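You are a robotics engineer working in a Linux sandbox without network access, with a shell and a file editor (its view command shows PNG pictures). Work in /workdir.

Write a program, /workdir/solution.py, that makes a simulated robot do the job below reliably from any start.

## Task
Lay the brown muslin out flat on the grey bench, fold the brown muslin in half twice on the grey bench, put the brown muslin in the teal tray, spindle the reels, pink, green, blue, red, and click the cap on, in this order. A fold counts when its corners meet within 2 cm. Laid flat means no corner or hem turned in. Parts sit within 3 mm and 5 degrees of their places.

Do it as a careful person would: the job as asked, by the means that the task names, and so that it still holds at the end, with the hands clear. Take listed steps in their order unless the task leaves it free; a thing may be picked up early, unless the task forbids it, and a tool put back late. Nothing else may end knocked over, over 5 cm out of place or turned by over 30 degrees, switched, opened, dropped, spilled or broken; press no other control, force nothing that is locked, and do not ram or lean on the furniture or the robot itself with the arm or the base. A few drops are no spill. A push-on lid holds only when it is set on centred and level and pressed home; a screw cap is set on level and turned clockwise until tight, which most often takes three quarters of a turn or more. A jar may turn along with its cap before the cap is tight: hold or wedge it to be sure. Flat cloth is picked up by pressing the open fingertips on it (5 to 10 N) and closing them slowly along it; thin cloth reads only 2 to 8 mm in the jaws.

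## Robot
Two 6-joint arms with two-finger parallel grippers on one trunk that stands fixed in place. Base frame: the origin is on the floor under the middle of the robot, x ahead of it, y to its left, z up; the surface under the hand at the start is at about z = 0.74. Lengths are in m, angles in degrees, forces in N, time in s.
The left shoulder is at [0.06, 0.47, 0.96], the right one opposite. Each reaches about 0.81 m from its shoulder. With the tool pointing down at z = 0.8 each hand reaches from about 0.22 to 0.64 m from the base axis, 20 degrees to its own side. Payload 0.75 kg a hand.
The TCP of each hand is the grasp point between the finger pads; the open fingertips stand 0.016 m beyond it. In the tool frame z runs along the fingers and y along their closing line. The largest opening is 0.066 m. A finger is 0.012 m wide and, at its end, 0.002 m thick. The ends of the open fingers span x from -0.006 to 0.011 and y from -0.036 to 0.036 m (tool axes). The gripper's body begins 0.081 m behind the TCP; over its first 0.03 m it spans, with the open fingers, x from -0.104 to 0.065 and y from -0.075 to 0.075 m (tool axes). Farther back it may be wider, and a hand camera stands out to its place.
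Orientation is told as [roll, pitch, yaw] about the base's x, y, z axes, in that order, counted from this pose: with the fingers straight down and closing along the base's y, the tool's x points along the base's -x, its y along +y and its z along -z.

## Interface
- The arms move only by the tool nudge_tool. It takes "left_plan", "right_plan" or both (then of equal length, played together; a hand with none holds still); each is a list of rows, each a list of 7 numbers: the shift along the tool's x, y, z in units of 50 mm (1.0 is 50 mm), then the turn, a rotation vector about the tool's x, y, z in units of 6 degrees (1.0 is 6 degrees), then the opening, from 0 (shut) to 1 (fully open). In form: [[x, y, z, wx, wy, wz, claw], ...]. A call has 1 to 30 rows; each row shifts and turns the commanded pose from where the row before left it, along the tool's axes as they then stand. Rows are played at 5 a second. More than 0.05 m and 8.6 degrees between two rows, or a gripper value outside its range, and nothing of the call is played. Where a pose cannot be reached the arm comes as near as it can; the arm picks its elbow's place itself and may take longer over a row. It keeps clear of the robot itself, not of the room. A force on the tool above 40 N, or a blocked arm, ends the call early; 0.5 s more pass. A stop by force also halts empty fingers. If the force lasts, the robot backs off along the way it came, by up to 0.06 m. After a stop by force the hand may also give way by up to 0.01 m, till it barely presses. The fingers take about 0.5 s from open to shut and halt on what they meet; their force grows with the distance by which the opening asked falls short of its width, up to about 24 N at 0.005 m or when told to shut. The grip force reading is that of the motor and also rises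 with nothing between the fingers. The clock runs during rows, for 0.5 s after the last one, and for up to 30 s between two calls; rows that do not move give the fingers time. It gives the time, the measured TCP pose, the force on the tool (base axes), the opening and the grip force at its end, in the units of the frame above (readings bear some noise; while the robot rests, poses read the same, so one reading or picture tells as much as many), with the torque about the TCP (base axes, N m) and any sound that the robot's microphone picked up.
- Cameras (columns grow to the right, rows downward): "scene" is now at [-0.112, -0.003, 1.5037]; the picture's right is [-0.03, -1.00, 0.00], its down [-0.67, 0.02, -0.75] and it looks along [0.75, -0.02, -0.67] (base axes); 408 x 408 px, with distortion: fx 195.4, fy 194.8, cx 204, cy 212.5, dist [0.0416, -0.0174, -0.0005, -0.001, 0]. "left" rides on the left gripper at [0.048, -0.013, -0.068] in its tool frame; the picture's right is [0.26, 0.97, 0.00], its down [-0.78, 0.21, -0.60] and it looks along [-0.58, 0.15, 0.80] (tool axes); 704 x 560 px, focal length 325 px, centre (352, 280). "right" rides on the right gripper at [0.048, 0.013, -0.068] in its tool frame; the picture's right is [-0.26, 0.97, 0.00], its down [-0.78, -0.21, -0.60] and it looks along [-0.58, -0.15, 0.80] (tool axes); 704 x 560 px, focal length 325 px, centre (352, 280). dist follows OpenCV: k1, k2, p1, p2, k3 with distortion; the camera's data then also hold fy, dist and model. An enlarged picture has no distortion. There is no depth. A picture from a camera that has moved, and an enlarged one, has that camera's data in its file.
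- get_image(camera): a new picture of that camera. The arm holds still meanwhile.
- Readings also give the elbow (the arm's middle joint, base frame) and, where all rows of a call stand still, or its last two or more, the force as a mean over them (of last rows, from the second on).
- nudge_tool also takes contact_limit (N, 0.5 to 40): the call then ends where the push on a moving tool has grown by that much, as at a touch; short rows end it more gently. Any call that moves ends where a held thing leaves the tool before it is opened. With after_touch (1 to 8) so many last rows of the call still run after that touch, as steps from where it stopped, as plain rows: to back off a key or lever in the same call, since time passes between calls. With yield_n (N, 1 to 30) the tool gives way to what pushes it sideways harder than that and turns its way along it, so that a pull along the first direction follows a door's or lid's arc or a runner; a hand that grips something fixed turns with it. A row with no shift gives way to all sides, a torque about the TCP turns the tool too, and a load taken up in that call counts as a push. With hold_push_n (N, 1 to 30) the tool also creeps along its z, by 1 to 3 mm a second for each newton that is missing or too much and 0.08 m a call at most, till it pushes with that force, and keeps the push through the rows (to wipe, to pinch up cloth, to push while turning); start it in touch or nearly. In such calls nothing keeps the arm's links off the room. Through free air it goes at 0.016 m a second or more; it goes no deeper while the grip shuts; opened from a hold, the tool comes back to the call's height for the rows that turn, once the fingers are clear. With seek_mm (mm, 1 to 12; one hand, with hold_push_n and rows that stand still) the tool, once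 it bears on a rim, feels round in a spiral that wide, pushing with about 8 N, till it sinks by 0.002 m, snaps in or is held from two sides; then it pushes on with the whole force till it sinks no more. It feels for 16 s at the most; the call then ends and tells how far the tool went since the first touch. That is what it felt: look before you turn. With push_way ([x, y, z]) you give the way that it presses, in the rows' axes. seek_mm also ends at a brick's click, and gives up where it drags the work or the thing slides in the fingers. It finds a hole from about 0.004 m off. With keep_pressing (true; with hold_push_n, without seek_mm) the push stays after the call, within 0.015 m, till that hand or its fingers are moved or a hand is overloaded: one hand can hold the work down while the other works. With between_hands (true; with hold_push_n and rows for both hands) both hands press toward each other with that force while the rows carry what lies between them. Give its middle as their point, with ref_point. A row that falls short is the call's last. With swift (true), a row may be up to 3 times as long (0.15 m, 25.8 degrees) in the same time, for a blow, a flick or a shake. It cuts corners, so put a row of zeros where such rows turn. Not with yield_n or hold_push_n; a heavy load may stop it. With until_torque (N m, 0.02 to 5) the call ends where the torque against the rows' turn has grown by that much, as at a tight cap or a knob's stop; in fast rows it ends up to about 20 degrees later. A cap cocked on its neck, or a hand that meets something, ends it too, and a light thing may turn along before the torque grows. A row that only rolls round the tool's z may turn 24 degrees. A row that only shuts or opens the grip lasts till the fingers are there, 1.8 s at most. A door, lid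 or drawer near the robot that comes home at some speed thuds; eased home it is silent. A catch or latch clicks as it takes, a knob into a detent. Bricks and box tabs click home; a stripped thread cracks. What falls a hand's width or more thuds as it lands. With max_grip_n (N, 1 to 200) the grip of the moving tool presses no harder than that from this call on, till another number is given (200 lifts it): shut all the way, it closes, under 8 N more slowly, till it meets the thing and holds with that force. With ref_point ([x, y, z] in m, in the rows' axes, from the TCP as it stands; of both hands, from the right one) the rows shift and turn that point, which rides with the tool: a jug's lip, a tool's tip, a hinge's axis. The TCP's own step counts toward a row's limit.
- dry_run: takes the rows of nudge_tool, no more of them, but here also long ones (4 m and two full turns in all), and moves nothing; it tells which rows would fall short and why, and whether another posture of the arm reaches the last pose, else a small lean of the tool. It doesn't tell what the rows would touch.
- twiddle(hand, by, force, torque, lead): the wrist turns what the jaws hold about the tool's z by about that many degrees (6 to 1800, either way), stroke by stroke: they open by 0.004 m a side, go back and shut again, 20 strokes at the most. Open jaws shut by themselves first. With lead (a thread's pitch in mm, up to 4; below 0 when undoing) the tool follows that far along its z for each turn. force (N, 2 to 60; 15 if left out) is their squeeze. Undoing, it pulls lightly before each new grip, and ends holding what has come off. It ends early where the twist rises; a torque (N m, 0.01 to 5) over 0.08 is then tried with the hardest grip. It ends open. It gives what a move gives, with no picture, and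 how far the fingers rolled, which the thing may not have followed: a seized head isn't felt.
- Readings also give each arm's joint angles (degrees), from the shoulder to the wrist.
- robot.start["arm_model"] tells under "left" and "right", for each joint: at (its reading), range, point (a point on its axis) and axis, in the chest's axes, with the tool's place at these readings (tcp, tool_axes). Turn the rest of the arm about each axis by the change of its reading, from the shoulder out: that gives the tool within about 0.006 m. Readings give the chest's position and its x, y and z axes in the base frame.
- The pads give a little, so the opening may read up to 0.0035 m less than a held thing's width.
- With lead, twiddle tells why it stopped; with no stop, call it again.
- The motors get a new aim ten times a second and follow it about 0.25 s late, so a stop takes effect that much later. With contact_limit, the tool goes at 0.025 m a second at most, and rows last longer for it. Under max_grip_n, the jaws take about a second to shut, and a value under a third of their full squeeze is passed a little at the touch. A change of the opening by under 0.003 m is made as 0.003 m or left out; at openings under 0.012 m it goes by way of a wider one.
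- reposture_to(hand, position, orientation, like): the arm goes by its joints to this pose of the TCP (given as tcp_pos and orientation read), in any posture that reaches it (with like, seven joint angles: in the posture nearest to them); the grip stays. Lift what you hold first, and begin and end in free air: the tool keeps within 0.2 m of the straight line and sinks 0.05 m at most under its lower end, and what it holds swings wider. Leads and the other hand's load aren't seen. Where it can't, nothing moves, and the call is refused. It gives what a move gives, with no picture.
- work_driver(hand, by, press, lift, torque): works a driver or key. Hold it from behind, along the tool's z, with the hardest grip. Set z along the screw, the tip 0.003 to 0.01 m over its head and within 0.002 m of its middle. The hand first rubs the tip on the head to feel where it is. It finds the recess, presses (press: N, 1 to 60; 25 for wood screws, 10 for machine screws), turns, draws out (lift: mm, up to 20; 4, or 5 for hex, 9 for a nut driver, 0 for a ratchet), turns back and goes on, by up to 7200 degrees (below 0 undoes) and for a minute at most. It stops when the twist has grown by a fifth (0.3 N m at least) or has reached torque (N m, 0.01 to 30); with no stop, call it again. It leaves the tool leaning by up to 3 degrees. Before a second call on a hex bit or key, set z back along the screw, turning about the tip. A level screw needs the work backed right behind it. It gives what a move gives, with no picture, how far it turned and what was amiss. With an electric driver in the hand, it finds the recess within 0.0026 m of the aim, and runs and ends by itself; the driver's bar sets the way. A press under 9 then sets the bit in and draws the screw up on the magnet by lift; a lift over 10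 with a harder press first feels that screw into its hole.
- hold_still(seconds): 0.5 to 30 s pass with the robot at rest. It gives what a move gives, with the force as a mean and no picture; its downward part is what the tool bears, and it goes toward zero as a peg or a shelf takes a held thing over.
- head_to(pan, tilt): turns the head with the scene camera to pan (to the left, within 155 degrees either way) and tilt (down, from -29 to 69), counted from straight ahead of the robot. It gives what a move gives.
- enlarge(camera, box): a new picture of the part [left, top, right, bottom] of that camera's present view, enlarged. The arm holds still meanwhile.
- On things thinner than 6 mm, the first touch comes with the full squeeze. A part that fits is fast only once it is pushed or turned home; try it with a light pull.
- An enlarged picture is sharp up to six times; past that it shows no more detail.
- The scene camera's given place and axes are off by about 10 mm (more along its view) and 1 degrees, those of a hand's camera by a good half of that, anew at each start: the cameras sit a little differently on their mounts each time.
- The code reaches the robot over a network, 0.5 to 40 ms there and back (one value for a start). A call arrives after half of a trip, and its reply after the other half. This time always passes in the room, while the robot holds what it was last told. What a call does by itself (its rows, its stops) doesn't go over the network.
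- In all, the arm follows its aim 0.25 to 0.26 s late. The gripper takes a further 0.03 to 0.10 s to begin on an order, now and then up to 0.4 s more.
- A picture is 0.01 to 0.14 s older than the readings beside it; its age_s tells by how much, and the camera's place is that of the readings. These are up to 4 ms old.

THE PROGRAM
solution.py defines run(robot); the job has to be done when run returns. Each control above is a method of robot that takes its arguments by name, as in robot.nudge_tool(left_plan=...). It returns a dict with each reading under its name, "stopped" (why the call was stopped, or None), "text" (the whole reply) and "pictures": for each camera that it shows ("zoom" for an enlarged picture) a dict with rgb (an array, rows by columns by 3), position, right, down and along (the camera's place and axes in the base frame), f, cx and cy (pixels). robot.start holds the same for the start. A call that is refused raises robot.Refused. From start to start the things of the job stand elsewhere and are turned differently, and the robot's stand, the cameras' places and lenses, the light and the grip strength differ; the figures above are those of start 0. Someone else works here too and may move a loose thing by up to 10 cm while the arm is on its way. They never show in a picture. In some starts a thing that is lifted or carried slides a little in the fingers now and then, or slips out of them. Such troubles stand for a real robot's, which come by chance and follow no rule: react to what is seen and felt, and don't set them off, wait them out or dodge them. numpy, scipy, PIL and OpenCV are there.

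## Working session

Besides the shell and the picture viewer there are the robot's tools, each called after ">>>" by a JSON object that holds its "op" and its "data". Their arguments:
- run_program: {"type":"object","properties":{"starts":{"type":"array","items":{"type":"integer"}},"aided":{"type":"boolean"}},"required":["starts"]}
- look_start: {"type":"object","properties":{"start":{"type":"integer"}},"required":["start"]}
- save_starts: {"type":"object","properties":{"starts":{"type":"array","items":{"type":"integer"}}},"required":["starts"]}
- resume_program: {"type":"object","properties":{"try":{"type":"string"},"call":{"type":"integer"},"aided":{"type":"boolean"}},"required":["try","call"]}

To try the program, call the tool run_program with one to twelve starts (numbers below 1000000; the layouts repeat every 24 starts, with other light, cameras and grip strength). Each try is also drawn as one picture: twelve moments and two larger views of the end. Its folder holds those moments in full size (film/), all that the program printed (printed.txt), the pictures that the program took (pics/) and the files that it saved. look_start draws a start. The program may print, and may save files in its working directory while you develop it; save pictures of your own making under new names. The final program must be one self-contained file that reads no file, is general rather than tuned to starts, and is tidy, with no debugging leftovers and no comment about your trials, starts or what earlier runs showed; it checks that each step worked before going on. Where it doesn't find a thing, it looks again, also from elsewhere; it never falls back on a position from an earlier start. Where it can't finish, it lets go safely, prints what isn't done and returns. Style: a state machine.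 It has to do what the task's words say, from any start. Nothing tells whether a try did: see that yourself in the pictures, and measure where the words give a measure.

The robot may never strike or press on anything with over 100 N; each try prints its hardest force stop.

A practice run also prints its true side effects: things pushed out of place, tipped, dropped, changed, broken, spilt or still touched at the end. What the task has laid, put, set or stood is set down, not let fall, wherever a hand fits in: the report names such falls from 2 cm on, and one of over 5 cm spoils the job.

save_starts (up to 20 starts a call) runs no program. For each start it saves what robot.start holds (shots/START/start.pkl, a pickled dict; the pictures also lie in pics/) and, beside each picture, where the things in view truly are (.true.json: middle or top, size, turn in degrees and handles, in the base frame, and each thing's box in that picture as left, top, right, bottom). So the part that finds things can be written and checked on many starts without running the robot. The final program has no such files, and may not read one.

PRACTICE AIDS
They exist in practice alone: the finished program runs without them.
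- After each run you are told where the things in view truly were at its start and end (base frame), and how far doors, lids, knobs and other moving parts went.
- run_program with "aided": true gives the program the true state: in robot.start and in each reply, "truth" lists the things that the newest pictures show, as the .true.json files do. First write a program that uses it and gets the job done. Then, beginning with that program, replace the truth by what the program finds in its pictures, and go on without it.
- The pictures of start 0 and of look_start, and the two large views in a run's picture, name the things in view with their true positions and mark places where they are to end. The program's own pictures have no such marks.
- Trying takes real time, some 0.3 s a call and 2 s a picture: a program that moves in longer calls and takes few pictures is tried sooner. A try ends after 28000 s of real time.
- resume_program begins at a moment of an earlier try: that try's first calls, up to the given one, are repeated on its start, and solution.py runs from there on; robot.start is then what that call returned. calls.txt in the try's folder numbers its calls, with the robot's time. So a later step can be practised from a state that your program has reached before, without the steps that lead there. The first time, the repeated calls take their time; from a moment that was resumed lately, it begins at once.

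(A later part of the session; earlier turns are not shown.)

```bash
cd /workdir; grep -n "CAP_\|\"cap\"" src/a_geometry.py src/f_parts.py | head; sed -n '305,340p' runs/145_start14/log.txt | cut -c1-260; grep -h -B3 -A1 "cap bottom" runs/1[01]*_start*/log.txt | grep -E "felt|cap bottom|  cap " | cut -c1-250 | head -70
```

```text
src/a_geometry.py:44:CAP_RADIUS, CAP_HEIGHT, CAP_BORE = 0.011, 0.017, 0.004
src/f_parts.py:16:PARTS["cap"] = Part("wood", CAP_RADIUS, CAP_HEIGHT, ((-0.0085, CAP_RADIUS), (0.0045, CAP_RADIUS), (0.0074, 0.0098), (0.0085, 0.007)),
src/f_parts.py:17:                    ((-0.0085, CAP_RADIUS), (-0.0085, CAP_BORE)))
TROUBLE put_cap_on the cap does not go on the rod
   STOP 668 stopped in row 18 (right hand): the force on the tool passed its limit at 49 N (the readings are from after the stop); the commanded pose is now the m
   TRAVEL {'right': ([0.406, -0.123, 0.788], -44, 5, 'at', [0.422, -0.126, 0.866], -44, [46.2, 32.2, 0.0, 81.3, -7.3, 63.3, 96.7])} time_s: 1021.0
left_tcp_pos: [0.3077, 0.498, 1.0364]
left_or
== checkpoint 670 check_cap 1024.7
   cap [1.2, 0.2, -3.5] 0.0
   tip score 0.0
   tip score 0.0
   tip score 0.0
   tip score 0.0
TROUBLE check_cap the end of the spindle is not in sight
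== checkpoint 692 check_cap 1042.2
   cap [-1.2, -1.1, -0.6] 0.0
   tip score 0.0
   tip score 0.0
   tip score 0.0
   tip score 0.0
TROUBLE check_cap the end of the spindle is not in sight
== checkpoint 714 check_cap 1059.6
   cap [-0.8, 0.8, 0.1] 0.0
   tip score 0.0
   tip score 0.0
   tip score 0.0
   tip score 0.0
TROUBLE check_cap the end of the spindle is not in sight
== checkpoint 736 check_cap 1077.0
   cap [1.5, -1.8, -1.5] 0.0
   tip score 0.0
   tip score 0.0
   tip score 0.0
   tip score 0.0
TROUBLE check_cap the end of the spindle is not in sight
== checkpoint 758 check_cap 1094.3
   cap [0.4, 0.3, 1.5] 0.0
   tip score 0.0
   felt 1.9 [260 t350.0] right tip[0.5659, -0.2469, 0.8548] lean11 F[-2.8, -2.7, 7.3] w0.0195 time_s: 350.0 | left_tcp_pos: [0.3044, 0.5031, 1.0396] | left_orientation: [-1.2, -0.2, 0.0] | left_contact_force: [-0.2, 0.5, 0.5] | left_mean force: [-0.0
   cap bottom 11.8
   felt -8.7 [350 t442.1] right tip[0.5194, -0.1938, 0.8536] lean9 F[3.2, 1.6, 5.4] w0.0204 time_s: 442.1 | left_tcp_pos: [0.3093, 0.5009, 1.0381] | left_orientation: [-0.4, 0.6, -0.1] | left_contact_force: [-0.3, -0.8, -0.2] | left_mean force: [0.01
   cap bottom -6.2
   felt -12.4 [257 t334.0] right tip[0.576, -0.2386, 0.8518] lean1 F[1.9, 0.6, 4.9] w0.0193 time_s: 334.0 | left_tcp_pos: [0.3056, 0.5033, 1.0388] | left_orientation: [-0.5, -0.2, -0.4] | left_contact_force: [0.0, -0.1, -0.5] | left_mean force: [-0.1
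   cap bottom 3.7
   felt -7.7 [277 t349.7] right tip[0.5162, -0.1922, 0.8536] lean5 F[-3.3, -3.1, 2.1] w0.0207 time_s: 349.7 | left_tcp_pos: [0.3045, 0.5018, 1.0343] | left_orientation: [-0.7, 0.7, 0.0] | left_contact_force: [-0.3, -0.8, 0.7] | left_mean force: [0.1,
   cap bottom -6.4
   felt [1.3, -0.0, -9.1] [206 t294.2] right tip[0.5641, -0.2447, 0.8515] lean1 F[2.2, 0.5, 6.8] w0.0198 ['the right tool went since the first touch: [0.002, 0.0006, -0.0044]', 'heard: snap', 'stopped in row 4 (right hand): it sank and bears again, o
   cap bottom [-0.9, -0.7, -5.2]
   felt [11.7, 5.6, -11.7] [215 t284.4] right tip[0.5264, -0.1858, 0.8523] lean5 F[0.8, -1.2, 4.7] w0.0195 ['the right tool went since the first touch: [0.0051, 0.0027, -0.012]', 'stopped in row 4 (right hand): it sank and bears again, or is held fro
   cap bottom [6.5, 2.4, -2.0]
   felt [2.9, 1.4, -6.1] [258 t335.2] right tip[0.5151, -0.1914, 0.8545] lean2 F[-4.1, -2.6, -4.7] w0.0202 ['the right tool went since the first touch: [0.0023, 0.001, -0.0005]', 'heard: snap', 'stopped in row 4 (right hand): it sank and bears again,
   cap bottom [2.1, 0.8, -5.5]
   felt [8.9, 6.2, -5.8] [268 t386.4] right tip[0.5779, -0.2388, 0.8518] lean5 F[-0.4, 0.4, 1.8] w0.0193 ['the right tool went since the first touch: [0.0044, 0.0031, -0.0098]', 'stopped in row 4 (right hand): it sank and bears again, or is held from
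   cap bottom [4.0, 3.8, 1.5]
   felt [16.2, 10.5, -6.9] [311 t443.1] right tip[0.586, -0.2338, 0.8522] lean7 F[3.7, 1.6, 1.0] w0.0192 ['the right tool went since the first touch: [0.0089, 0.0065, -0.0095]', 'stopped in row 4 (right hand): it sank and bears again, or is held from
   cap bottom [8.0, 6.8, 3.5]
   felt [11.7, 7.3, -8.5] [372 t525.1] right tip[0.5798, -0.237, 0.8516] lean4 F[3.4, 2.1, 3.9] w0.0194 ['the right tool went since the first touch: [0.0081, 0.0052, -0.0085]', 'stopped in row 4 (right hand): it sank and bears again, or is held from 
   cap bottom [9.5, 6.2, -4.7]
   felt [5.4, 3.4, -6.7] [413 t578.0] right tip[0.574, -0.2409, 0.8538] lean6 F[1.3, -0.2, 3.6] w0.0196 ['the right tool went since the first touch: [0.0035, 0.0024, -0.0076]', 'heard: snap', 'stopped in row 4 (right hand): it sank and bears again, o
   cap bottom [3.8, 2.6, -5.0]
   felt [3.0, 1.2, -9.6] [195 t241.7] right tip[0.566, -0.2441, 0.8521] lean1 F[2.2, 1.5, 6.4] w0.0198 ['the right tool went since the first touch: [0.001, -0.0003, -0.009]', 'stopped in row 4 (right hand): it sank and bears again, or is held from tw
   cap bottom [0.9, 0.3, -8.2]
   felt [9.7, 4.7, -11.3] [224 t297.1] right tip[0.5243, -0.1945, 0.8523] lean7 F[-3.0, -2.1, 2.2] w0.0194 ['the right tool went since the first touch: [0.0049, 0.0027, -0.0104]', 'stopped in row 4 (right hand): it sank and bears again, or is held fr
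   cap bottom [3.9, 1.2, -1.6]
   felt [1.9, 0.9, -10.1] [266 t349.8] right tip[0.5161, -0.1987, 0.8522] lean1 F[-2.6, -3.2, 2.6] w0.0198 ['the right tool went since the first touch: [-0.0003, 0.0006, -0.0099]', 'heard: snap', 'stopped in row 4 (right hand): it sank and bears agai
   cap bottom [0.5, 0.1, -8.5]
```

```bash
cd /workdir; cat src/f_parts.py; grep -l "cap bottom" runs/*/log.txt | tr '\n' ' '
```

```text
# ---------------------------------------------------------------- seeing the round parts

# A part that is round about its axis. Its outline and the sharp circles on its ends are given as (height, radius).
Part = namedtuple("Part", "colour radius height rims circles")
Lie = namedtuple("Lie", "centre axis")


def reel(colour, radius, half=REEL_HEIGHT / 2):
    rims = (-half, radius), (half, radius)
    return Part(colour, radius, REEL_HEIGHT, rims, rims + ((-half, REEL_BORE), (half, REEL_BORE)))


PARTS = {colour: reel(colour, radius) for colour, radius in REEL_RADIUS.items()}
PARTS["cap"] = Part("wood", CAP_RADIUS, CAP_HEIGHT, ((-0.0085, CAP_RADIUS), (0.0045, CAP_RADIUS), (0.0074, 0.0098), (0.0085, 0.007)),
                    ((-0.0085, CAP_RADIUS), (-0.0085, CAP_BORE)))
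ROD_END = Part("wood", ROD_RADIUS, 0.002, ((-0.0012, ROD_RADIUS), (0.0, 0.003)), ((1e-6, 0.003),))
# How far a fit may stray from its first guess, as shifts and turns: on the bench, in the jaws (tool axes), and upright.
LOOSE = np.r_[0.02, 0.02, 0.01, np.radians([15, 15, 15])]
GRIPPED = np.r_[0.01, 0.001, 0.01, np.radians([1, 10, 1])]
UPRIGHT = np.r_[0.01, 0.01, 0.003, np.radians([0.1, 0.1, 0.1])]


def circles_of(lie, circles, count):
    points, tangents = zip(*(circle_edges(lie.centre + height * lie.axis, lie.axis, radius, count) for height, radius in circles))
    return np.concatenate(points), np.concatenate(tangents)


def silhouette(view, part, lie, count=48):
    """Points of the part along its outline in that view, and the outline's directions there."""
    points = circles_of(lie, part.rims, 48)[0]
    hull = cv2.convexHull(np.float32(view.project(points)), clockwise=True, returnPoints=False)[:, 0]
    points = points[np.r_[hull, hull[0]]]
    run = np.r_[0, np.cumsum(np.linalg.norm(np.diff(view.project(points), axis=0), axis=1))]
    before, here, after = (np.stack([np.interp((np.arange(count) + shift) % count, run / run[-1] * count, points[:, k])
                                     for k in range(3)], -1) for shift in (-0.3, 0.0, 0.3))
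    return here, unit(after - before)


def facing(view, lie, height):
    """How squarely the camera faces the end of a part at that height; below 0 it faces the other end."""
    return np.sign(height) * lie.axis @ unit(view.place - lie.centre - height * lie.axis)


def part_mask(view, part):
    return closed(opened(colour_mask(hsv_of(view.rgb, view.grey), part.colour), 1), 2)


def guess_part(view, part, near, hidden=0):
    """The patches that have the part's colour and size as (pixel, rough place), the likeliest first."""
    mask = part_mask(view, part) & (hidden == 0)
    for contour in cv2.findContours(mask, cv2.RETR_EXTERNAL, cv2.CHAIN_APPROX_SIMPLE)[0]:
        cv2.fillPoly(mask, [contour], 1)
    finds = []
    for _, area, centre in blobs(opened(mask, int(np.clip(0.45 * part.radius * view.focal[0] / view.depth(near), 1, 9))), 20):
        spot = view.on_level(centre, BOARD_Z + part.height / 2 - 0.002)
        if view.ray(centre)[2] < -0.3 and on_bench(spot):
            share = area / cv2.contourArea(np.float32(view.project(silhouette(view, part, Lie(spot, UP))[0])))
            if 0.45 < share < 1.7:
                finds.append((abs(np.log(share)) + 3 * norm(spot - near), centre, spot))
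    return [find[1:] for find in sorted(finds, key=lambda find: find[0])]


def fit_part(views, part, guess, spread, axes=np.eye(3), reaches=(0.008, 0.004, 0.002)):
    """How the part lies, by its edges in the views, and what share of them agree in the view where fewest do."""
    masks = [cv2.GaussianBlur(np.float32(part_mask(view, part)), (0, 0), 1.0) for view in views]

    def moved(points, x):
        return guess.centre + axes @ x[:3] + (points - guess.centre) @ turn(axes @ x[3:]).T

    x, lie = np.zeros(6), guess
    for reach in (*reaches, None, None):
        seen = []
        for view, mask in zip(views, masks):
            points, tangents = silhouette(view, part, lie)
            if reach:
                pixels = max(reach * view.focal[0] / view.depth(lie.centre), 3)
                uv, across, found = find_edges(view, points, tangents, pixels, None, mask, np.ones(len(points), bool))
            else:
                circles = [circle for circle in part.circles if facing(view, lie, circle[0]) > 0.3]
                if circles:
                    points, tangents = (np.concatenate(pair) for pair in zip((points, tangents), circles_of(lie, circles, 24)))
                uv, across, found = find_edges(view, points, tangents, 3)
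            seen.append((view, guess.centre + (points - lie.centre) @ turn(axes @ x[3:]), uv, across, found))

        def misses(x):
            return [np.sum((view.project(moved(points, x)) - uv) * across, 1)[found] for view, points, uv, across, found in seen]

        scale = 0.6 + 400 * (reach or 0.0)
        x = least_squares(lambda x: np.r_[np.arcsinh(np.concatenate(misses(x)) / scale), x / spread], x, x_scale=spread,
                          max_nfev=10).x
        lie = Lie(guess.centre + axes @ x[:3], turn(axes @ x[3:]) @ guess.axis)
    return lie, min(np.sum(np.abs(miss) < 1.3) / len(found) for miss, (*_, found) in zip(misses(x), seen))


def overlap(views, part, lie):
    """How well the part's outline matches the patch of its colour, from 0 to 1."""
    shares = []
    for view in views:
        mask, edge = part_mask(view, part), view.project(silhouette(view, part, lie)[0])
        inside, around = (filled(mask, edge.mean(0) + grow * (edge - edge.mean(0))) for grow in (1.0, 1.4))
        shares.append(np.sum(inside & mask) / max(np.sum(inside | (mask & around)), 1))
    return np.mean(shares)


def shows_hole(view, part, lie):
    """Whether the end of the part that faces the camera has a hole in it."""
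    height = part.height / 2 * np.sign(facing(view, lie, 1e-6))
    grey = np.float32(view.rgb).mean(2)
    middle, ring = (sample(grey, view.project(circles_of(lie, [(height, r) for r in radii], 16)[0])[:, None])
                    for radii in ((0.0008, 0.0018), (0.006,)))
    return np.median(middle) < 0.72 * np.median(ring)


def find_lie(views, part, centre):
    """How a part lies whose middle is about there, on an end or on its side, and how well it looks like that part."""
    level = [at_height(toward(yaw), 0.0) for yaw in range(0, 360, 30)]
    ways = [UP] + [unit(UP + 0.25 * way) for way in level[::3]]
    ways += level if part.colour == "wood" else sorted(level[:6], key=lambda way: -overlap(views, part, Lie(centre, way)))[:2]
    fits = [fit_part(views, part, Lie(centre, way), LOOSE) for way in ways]
    lie, agreement, match = max(((*fit, overlap(views, part, fit[0])) for fit in fits), key=lambda fit: fit[1] + 3 * fit[2])
    log('   lie', f3(lie.centre, 4), f3(lie.axis, 2), f3(agreement, 2), f3(match, 2))  #D
    return lie, agreement * (match > 0.7)


def guess_tip(views, near, within):
    """The end of the rod, as the small bright disc that both views show at the same spot; None if there is none."""
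    chart, scores = Chart(near[:2] - within, near[:2] + within, 0.0005), []
    for view in views:
        hsv = chart.draw(view, hsv_of(view.rgb, view.grey), near[2])
        inner, outer = (cv2.filter2D(hsv[..., 2] * colour_mask(hsv, "wood"), -1, disc(r) / disc(r).sum()) for r in (7, 14))
        scores.append(inner - outer)
    score = np.min(scores, 0)
    log('   tip score', f3(score.max(), 2))  #D
    return at_height(chart.to_bench(np.unravel_index(score.argmax(), score.shape)[::-1]), near[2]) if score.max() > 0.2 else None
runs/114_start24/log.txt runs/114_start27/log.txt runs/114_start31/log.txt runs/114_start36/log.txt runs/115_start25/log.txt runs/115_start26/log.txt runs/115_start28/log.txt runs/115_start31/log.txt runs/115_start44/log.txt runs/145_start14/log.txt 
```

```bash
cd /workdir; for d in 114_start24 114_start27 114_start31 114_start36 115_start25 115_start26 115_start28 115_start31 115_start44; do echo "## $d"; sed -n '/checkpoint.*put_cap_on/,$p' runs/$d/log.txt | grep -E "in hand|over|felt|cap bottom|  cap |TROUBLE|pressed|pick cap" | grep -v hover | sed -E "s/right tip.*lean([0-9]+) F/lean\1 F/; s/'stopped in row.*//; s/the right tool went since the first touch//; s/time_s.*//" | cut -c1-170; done; grep -n "ROD_RADIUS" src/a_geometry.py; ls runs/115_start*/ -d | tr '\n' ' '
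```

```text
## 114_start24
  pick cap yaw 62 lean 37 False
  pick cap yaw 46 lean 2 True
   in hand [9.4, 1.4, -0.7] [0.193, -0.002, -0.981] 0.46 was [0.9, 0.0, 9.4]
   over [-2.6, -0.6, -7.0]
   felt 1.9 [260 t350.0] lean11 F[-2.8, -2.7, 7.3] w0.0195 
   in hand [13.1, 1.7, -10.1] [0.348, 0.0, -0.938] 0.6 was [9.4, 1.4, -0.7]
   cap bottom 11.8
TROUBLE check_cap a hand did not get to its goal (stopped in row 4 (right hand): the force on the tool passed its limit at 40 N (the readings are from after the stop); th
## 114_start27
  pick cap yaw 21 lean 18 False
  pick cap yaw 53 lean 0 True
   in hand [4.4, 0.2, 7.6] [0.153, 0.013, -0.988] 0.81 was [2.3, 0.0, 9.7]
   over [-1.0, -1.1, -0.9]
   felt -8.7 [350 t442.1] lean9 F[3.2, 1.6, 5.4] w0.0204 
   in hand [5.2, -0.1, 5.2] [0.207, 0.018, -0.978] 0.83 was [4.4, 0.2, 7.6]
   cap bottom -6.2
## 114_start31
  pick cap yaw 54 lean 1 True
TROUBLE put_cap_on the fingers did not get round the cap part
  pick cap yaw 54 lean 1 True
   in hand [3.1, -0.1, 12.0] [0.012, -0.002, -1.0] 0.94 was [3.7, 0.0, 12.7]
   over [0.5, -0.1, -0.1]
   felt -12.4 [257 t334.0] lean1 F[1.9, 0.6, 4.9] w0.0193 
   in hand [9.6, 0.4, -4.3] [-0.099, -0.009, -0.995] 0.62 was [3.1, -0.1, 12.0]
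   cap bottom 3.7
## 114_start36
  pick cap yaw 21 lean 27 False
TROUBLE put_cap_on a hand did not get to its goal (stopped in row 19 (right hand): the held thing left the tool; the commanded pose is now the measured one)
  pick cap yaw -32 lean 30 False
  pick cap yaw 54 lean 0 True
   in hand [4.7, 0.2, 7.8] [0.091, 0.016, -0.996] 0.85 was [3.7, 0.0, 9.8]
   over [-0.9, 1.1, 1.0]
   felt -7.7 [277 t349.7] lean5 F[-3.3, -3.1, 2.1] w0.0207 
   in hand [5.3, -0.1, 6.6] [0.015, 0.015, -1.0] 1.0 was [4.7, 0.2, 7.8]
   cap bottom -6.4
## 115_start25
  pick cap yaw 92 lean 20 False
  pick cap yaw 45 lean 2 True
   in hand [5.2, -0.0, 8.0] [-0.03, 0.014, -0.999] 0.94 1 was [5.9, -0.0, 9.0]
   over [-0.5, -0.2, 3.4] 9.0
   felt [1.3, -0.0, -9.1] [206 t294.2] lean1 F[2.2, 0.5, 6.8] w0.0198 [': [0.002, 0.0006, -0.0044]', 'heard: snap', 
   in hand [7.3, 0.1, 4.1] [-0.034, -0.003, -0.999] 0.98 1 was [5.2, -0.0, 8.0]
   cap bottom [-0.9, -0.7, -5.2]
   cap [0.8, 1.0, -1.3] 1.4 0.56
TROUBLE check_cap the end of the spindle is not in sight
   cap [-1.5, -8.3, -3.7] 11.3 0.5
TROUBLE check_cap the end of the spindle is not in sight
   cap [-0.4, -8.5, -5.5] 14.9 0.46
TROUBLE check_cap the end of the spindle is not in sight
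   cap [1.8, -8.7, -1.3] 19.8 0.65
TROUBLE check_cap the end of the spindle is not in sight
   cap [-5.9, 7.4, -1.3] 5.0 0.73
TROUBLE check_cap the end of the spindle is not in sight
   cap [-5.0, -9.5, 1.8] 19.8 0.67
TROUBLE check_cap the end of the spindle is not in sight
   cap [-1.0, -10.4, -0.0] 8.9 0.65
TROUBLE check_cap the end of the spindle is not in sight
   cap [-7.4, 6.1, 1.2] 6.6 0.67
TROUBLE check_cap the end of the spindle is not in sight
   cap [-1.5, -8.5, -2.0] 31.0 0.44
TROUBLE check_cap the end of the spindle is not in sight
   cap [-0.5, -9.5, 3.8] 22.1 0.71
TROUBLE check_cap the end of the spindle is not in sight
   cap [-4.0, -9.7, 0.1] 29.5 0.67
TROUBLE check_cap the end of the spindle is not in sight
   cap [-1.7, -9.7, -1.0] 29.9 0.46
TROUBLE check_cap the end of the spindle is not in sight
   cap [-2.3, -8.9, -0.3] 26.3 0.54
TROUBLE check_cap the end of the spindle is not in sight
   cap [1.0, -7.2, -1.0] 5.8 0.46
TROUBLE check_cap the end of the spindle is not in sight
   cap [-2.1, -9.4, -0.8] 31.2 0.48
TROUBLE check_cap the end of the spindle is not in sight
   cap [-0.4, -8.3, -4.9] 16.1 0.4
TROUBLE check_cap the end of the spindle is not in sight
   cap [0.3, -9.7, -1.2] 12.1 0.46
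TROUBLE check_cap the end of the spindle is not in sight
   cap [0.9, -8.8, -3.6] 35.1 0.65
TROUBLE check_cap the end of the spindle is not in sight
## 115_start26
  pick cap yaw 27 lean 39 False
  pick cap yaw 55 lean 1 True
   in hand [5.0, -0.1, 9.5] [-0.017, 0.008, -1.0] 0.94 1 was [3.9, 0.0, 10.4]
   over [1.3, 0.7, 8.5] 9.0
   felt [11.7, 5.6, -11.7] [215 t284.4] lean5 F[0.8, -1.2, 4.7] w0.0195 [': [0.0051, 0.0027, -0.012]', 
   in hand [5.2, -0.4, 1.1] [-0.621, -0.03, -0.783] 0.96 7 was [5.0, -0.1, 9.5]
   cap bottom [6.5, 2.4, -2.0]
   in hand [5.1, -0.4, 1.2] [-0.625, -0.043, -0.779] 1.0 1 was [5.2, -0.4, 1.1]
TROUBLE put_cap_on the cap part has swung round in the jaws
   cap [2.1, -0.2, 5.5] 5.1 0.17
  pick cap yaw 54 lean 1 True
   in hand [2.1, -0.2, 7.0] [0.015, 0.026, -1.0] 1.0 1 was [1.5, 0.0, 8.1]
   over [-0.2, -0.4, 2.7] 9.0
   felt [2.9, 1.4, -6.1] [258 t335.2] lean2 F[-4.1, -2.6, -4.7] w0.0202 [': [0.0023, 0.001, -0.0005]', 'heard: snap', 
   in hand [2.5, -0.3, 6.5] [-0.06, 0.021, -0.998] 1.0 1 was [2.1, -0.2, 7.0]
   cap bottom [2.1, 0.8, -5.5]
   cap [1.0, -0.4, -0.3] 6.0 0.94
## 115_start28
  pick cap yaw 46 lean 21 False
  pick cap yaw 45 lean 1 True
   in hand [3.4, -0.2, 7.3] [-0.035, -0.004, -0.999] 0.94 1 was [3.0, 0.0, 8.1]
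   over [0.8, 1.5, 5.2] 9.0
   felt [8.9, 6.2, -5.8] [268 t386.4] lean5 F[-0.4, 0.4, 1.8] w0.0193 [': [0.0044, 0.0031, -0.0098]', 
   in hand [2.6, -0.2, 1.9] [-0.695, 0.016, -0.719] 0.98 2 was [3.4, -0.2, 7.3]
   cap bottom [4.0, 3.8, 1.5]
   in hand [2.5, -0.2, 2.0] [-0.694, 0.021, -0.72] 1.0 1 was [2.6, -0.2, 1.9]
TROUBLE put_cap_on the cap part has swung round in the jaws
   cap [3.1, -1.1, 4.1] 5.0 0.19
  pick cap yaw 46 lean 1 True
   in hand [4.4, -0.2, 8.1] [-0.033, 0.005, -0.999] 0.94 1 was [4.2, 0.0, 9.3]
   over [3.0, 0.7, 8.4] 9.0
   felt [16.2, 10.5, -6.9] [311 t443.1] lean7 F[3.7, 1.6, 1.0] w0.0192 [': [0.0089, 0.0065, -0.0095]', 
   in hand [5.5, -0.5, 0.1] [-0.804, -0.02, -0.594] 0.98 2 was [4.4, -0.2, 8.1]
   cap bottom [8.0, 6.8, 3.5]
   in hand [5.4, -0.6, 0.2] [-0.803, -0.023, -0.596] 1.0 1 was [5.5, -0.5, 0.1]
TROUBLE put_cap_on the cap part has swung round in the jaws
   cap [1.6, 2.4, 3.4] 16.1 0.15
  pick cap yaw 46 lean 1 True
TROUBLE put_cap_on the cap part is no longer where it was seen
   cap [3.2, 1.5, 2.5] 5.8 0.17
  pick cap yaw 52 lean 1 True
   in hand [3.0, -0.2, 6.0] [-0.046, 0.01, -0.999] 0.9 1 was [3.0, 0.0, 8.6]
   over [0.6, -0.1, 5.7] 9.0
   felt [11.7, 7.3, -8.5] [372 t525.1] lean4 F[3.4, 2.1, 3.9] w0.0194 [': [0.0081, 0.0052, -0.0085]', 
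   in hand [0.7, -0.2, 3.5] [-0.57, 0.025, -0.821] 0.98 1 was [3.0, -0.2, 6.0]
   cap bottom [9.5, 6.2, -4.7]
   in hand [0.7, -0.2, 3.5] [-0.582, 0.027, -0.813] 0.98 1 was [0.7, -0.2, 3.5]
TROUBLE put_cap_on the cap part has swung round in the jaws
   cap [0.6, 2.3, 4.7] 8.0 0.15
  pick cap yaw 44 lean 1 True
   in hand [3.2, -0.1, 7.2] [-0.042, 0.001, -0.999] 0.9 2 was [3.2, -0.0, 8.7]
   over [-0.3, -0.2, 3.2] 9.0
   felt [5.4, 3.4, -6.7] [413 t578.0] lean6 F[1.3, -0.2, 3.6] w0.0196 [': [0.0035, 0.0024, -0.0076]', 'heard: snap', 
   in hand [3.7, -0.2, 5.5] [-0.167, 0.006, -0.986] 0.92 1 was [3.2, -0.1, 7.2]
   cap bottom [3.8, 2.6, -5.0]
   cap [1.6, 0.5, -1.3] 7.1 0.85
## 115_start31
  pick cap yaw 54 lean 1 True
   in hand [4.4, -0.1, 6.7] [0.002, -0.001, -1.0] 0.96 1 was [4.1, 0.0, 7.1]
   over [-2.6, 0.3, 2.6] 9.0
   felt [3.0, 1.2, -9.6] [195 t241.7] lean1 F[2.2, 1.5, 6.4] w0.0198 [': [0.001, -0.0003, -0.009]', 
   in hand [5.6, -0.1, 5.4] [-0.118, -0.0, -0.993] 0.94 1 was [4.4, -0.1, 6.7]
   cap bottom [0.9, 0.3, -8.2]
   cap [0.8, -0.1, -1.2] 3.0 0.92
## 115_start44
  pick cap yaw 49 lean 42 False
  pick cap yaw 140 lean 38 False
  pick cap yaw 54 lean 7 True
   in hand [4.1, -0.0, 8.2] [-0.1, 0.017, -0.995] 1.0 1 was [3.7, 0.0, 8.2]
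   over [0.2, -0.3, 6.9] 9.0
   felt [9.7, 4.7, -11.3] [224 t297.1] lean7 F[-3.0, -2.1, 2.2] w0.0194 [': [0.0049, 0.0027, -0.0104]', 
   in hand [3.7, -0.3, 1.1] [-0.799, -0.016, -0.602] 1.0 8 was [4.1, -0.0, 8.2]
   cap bottom [3.9, 1.2, -1.6]
   in hand [3.6, -0.3, 1.2] [-0.8, -0.019, -0.6] 1.0 1 was [3.7, -0.3, 1.1]
TROUBLE put_cap_on the cap part has swung round in the jaws
   cap [0.1, 1.3, 6.0] 10.0 0.08
  pick cap yaw 54 lean 1 True
   in hand [4.3, -0.1, 7.1] [0.007, -0.003, -1.0] 1.0 1 was [3.8, -0.0, 8.2]
   over [0.2, -0.7, 5.7] 9.0
   felt [1.9, 0.9, -10.1] [266 t349.8] lean1 F[-2.6, -3.2, 2.6] w0.0198 [': [-0.0003, 0.0006, -0.0099]', 'heard: snap', 
   in hand [5.1, -0.0, 5.5] [-0.088, 0.003, -0.996] 0.96 1 was [4.3, -0.1, 7.1]
   cap bottom [0.5, 0.1, -8.5]
   cap [0.3, -0.6, 0.3] 3.5 0.94
45:SPINDLE_HEIGHT, ROD_RADIUS = 0.112, 0.004
runs/115_start0/ runs/115_start1/ runs/115_start12/ runs/115_start14/ runs/115_start2/ runs/115_start25/ runs/115_start26/ runs/115_start28/ runs/115_start3/ runs/115_start31/ runs/115_start44/ runs/115_start7/ 
```

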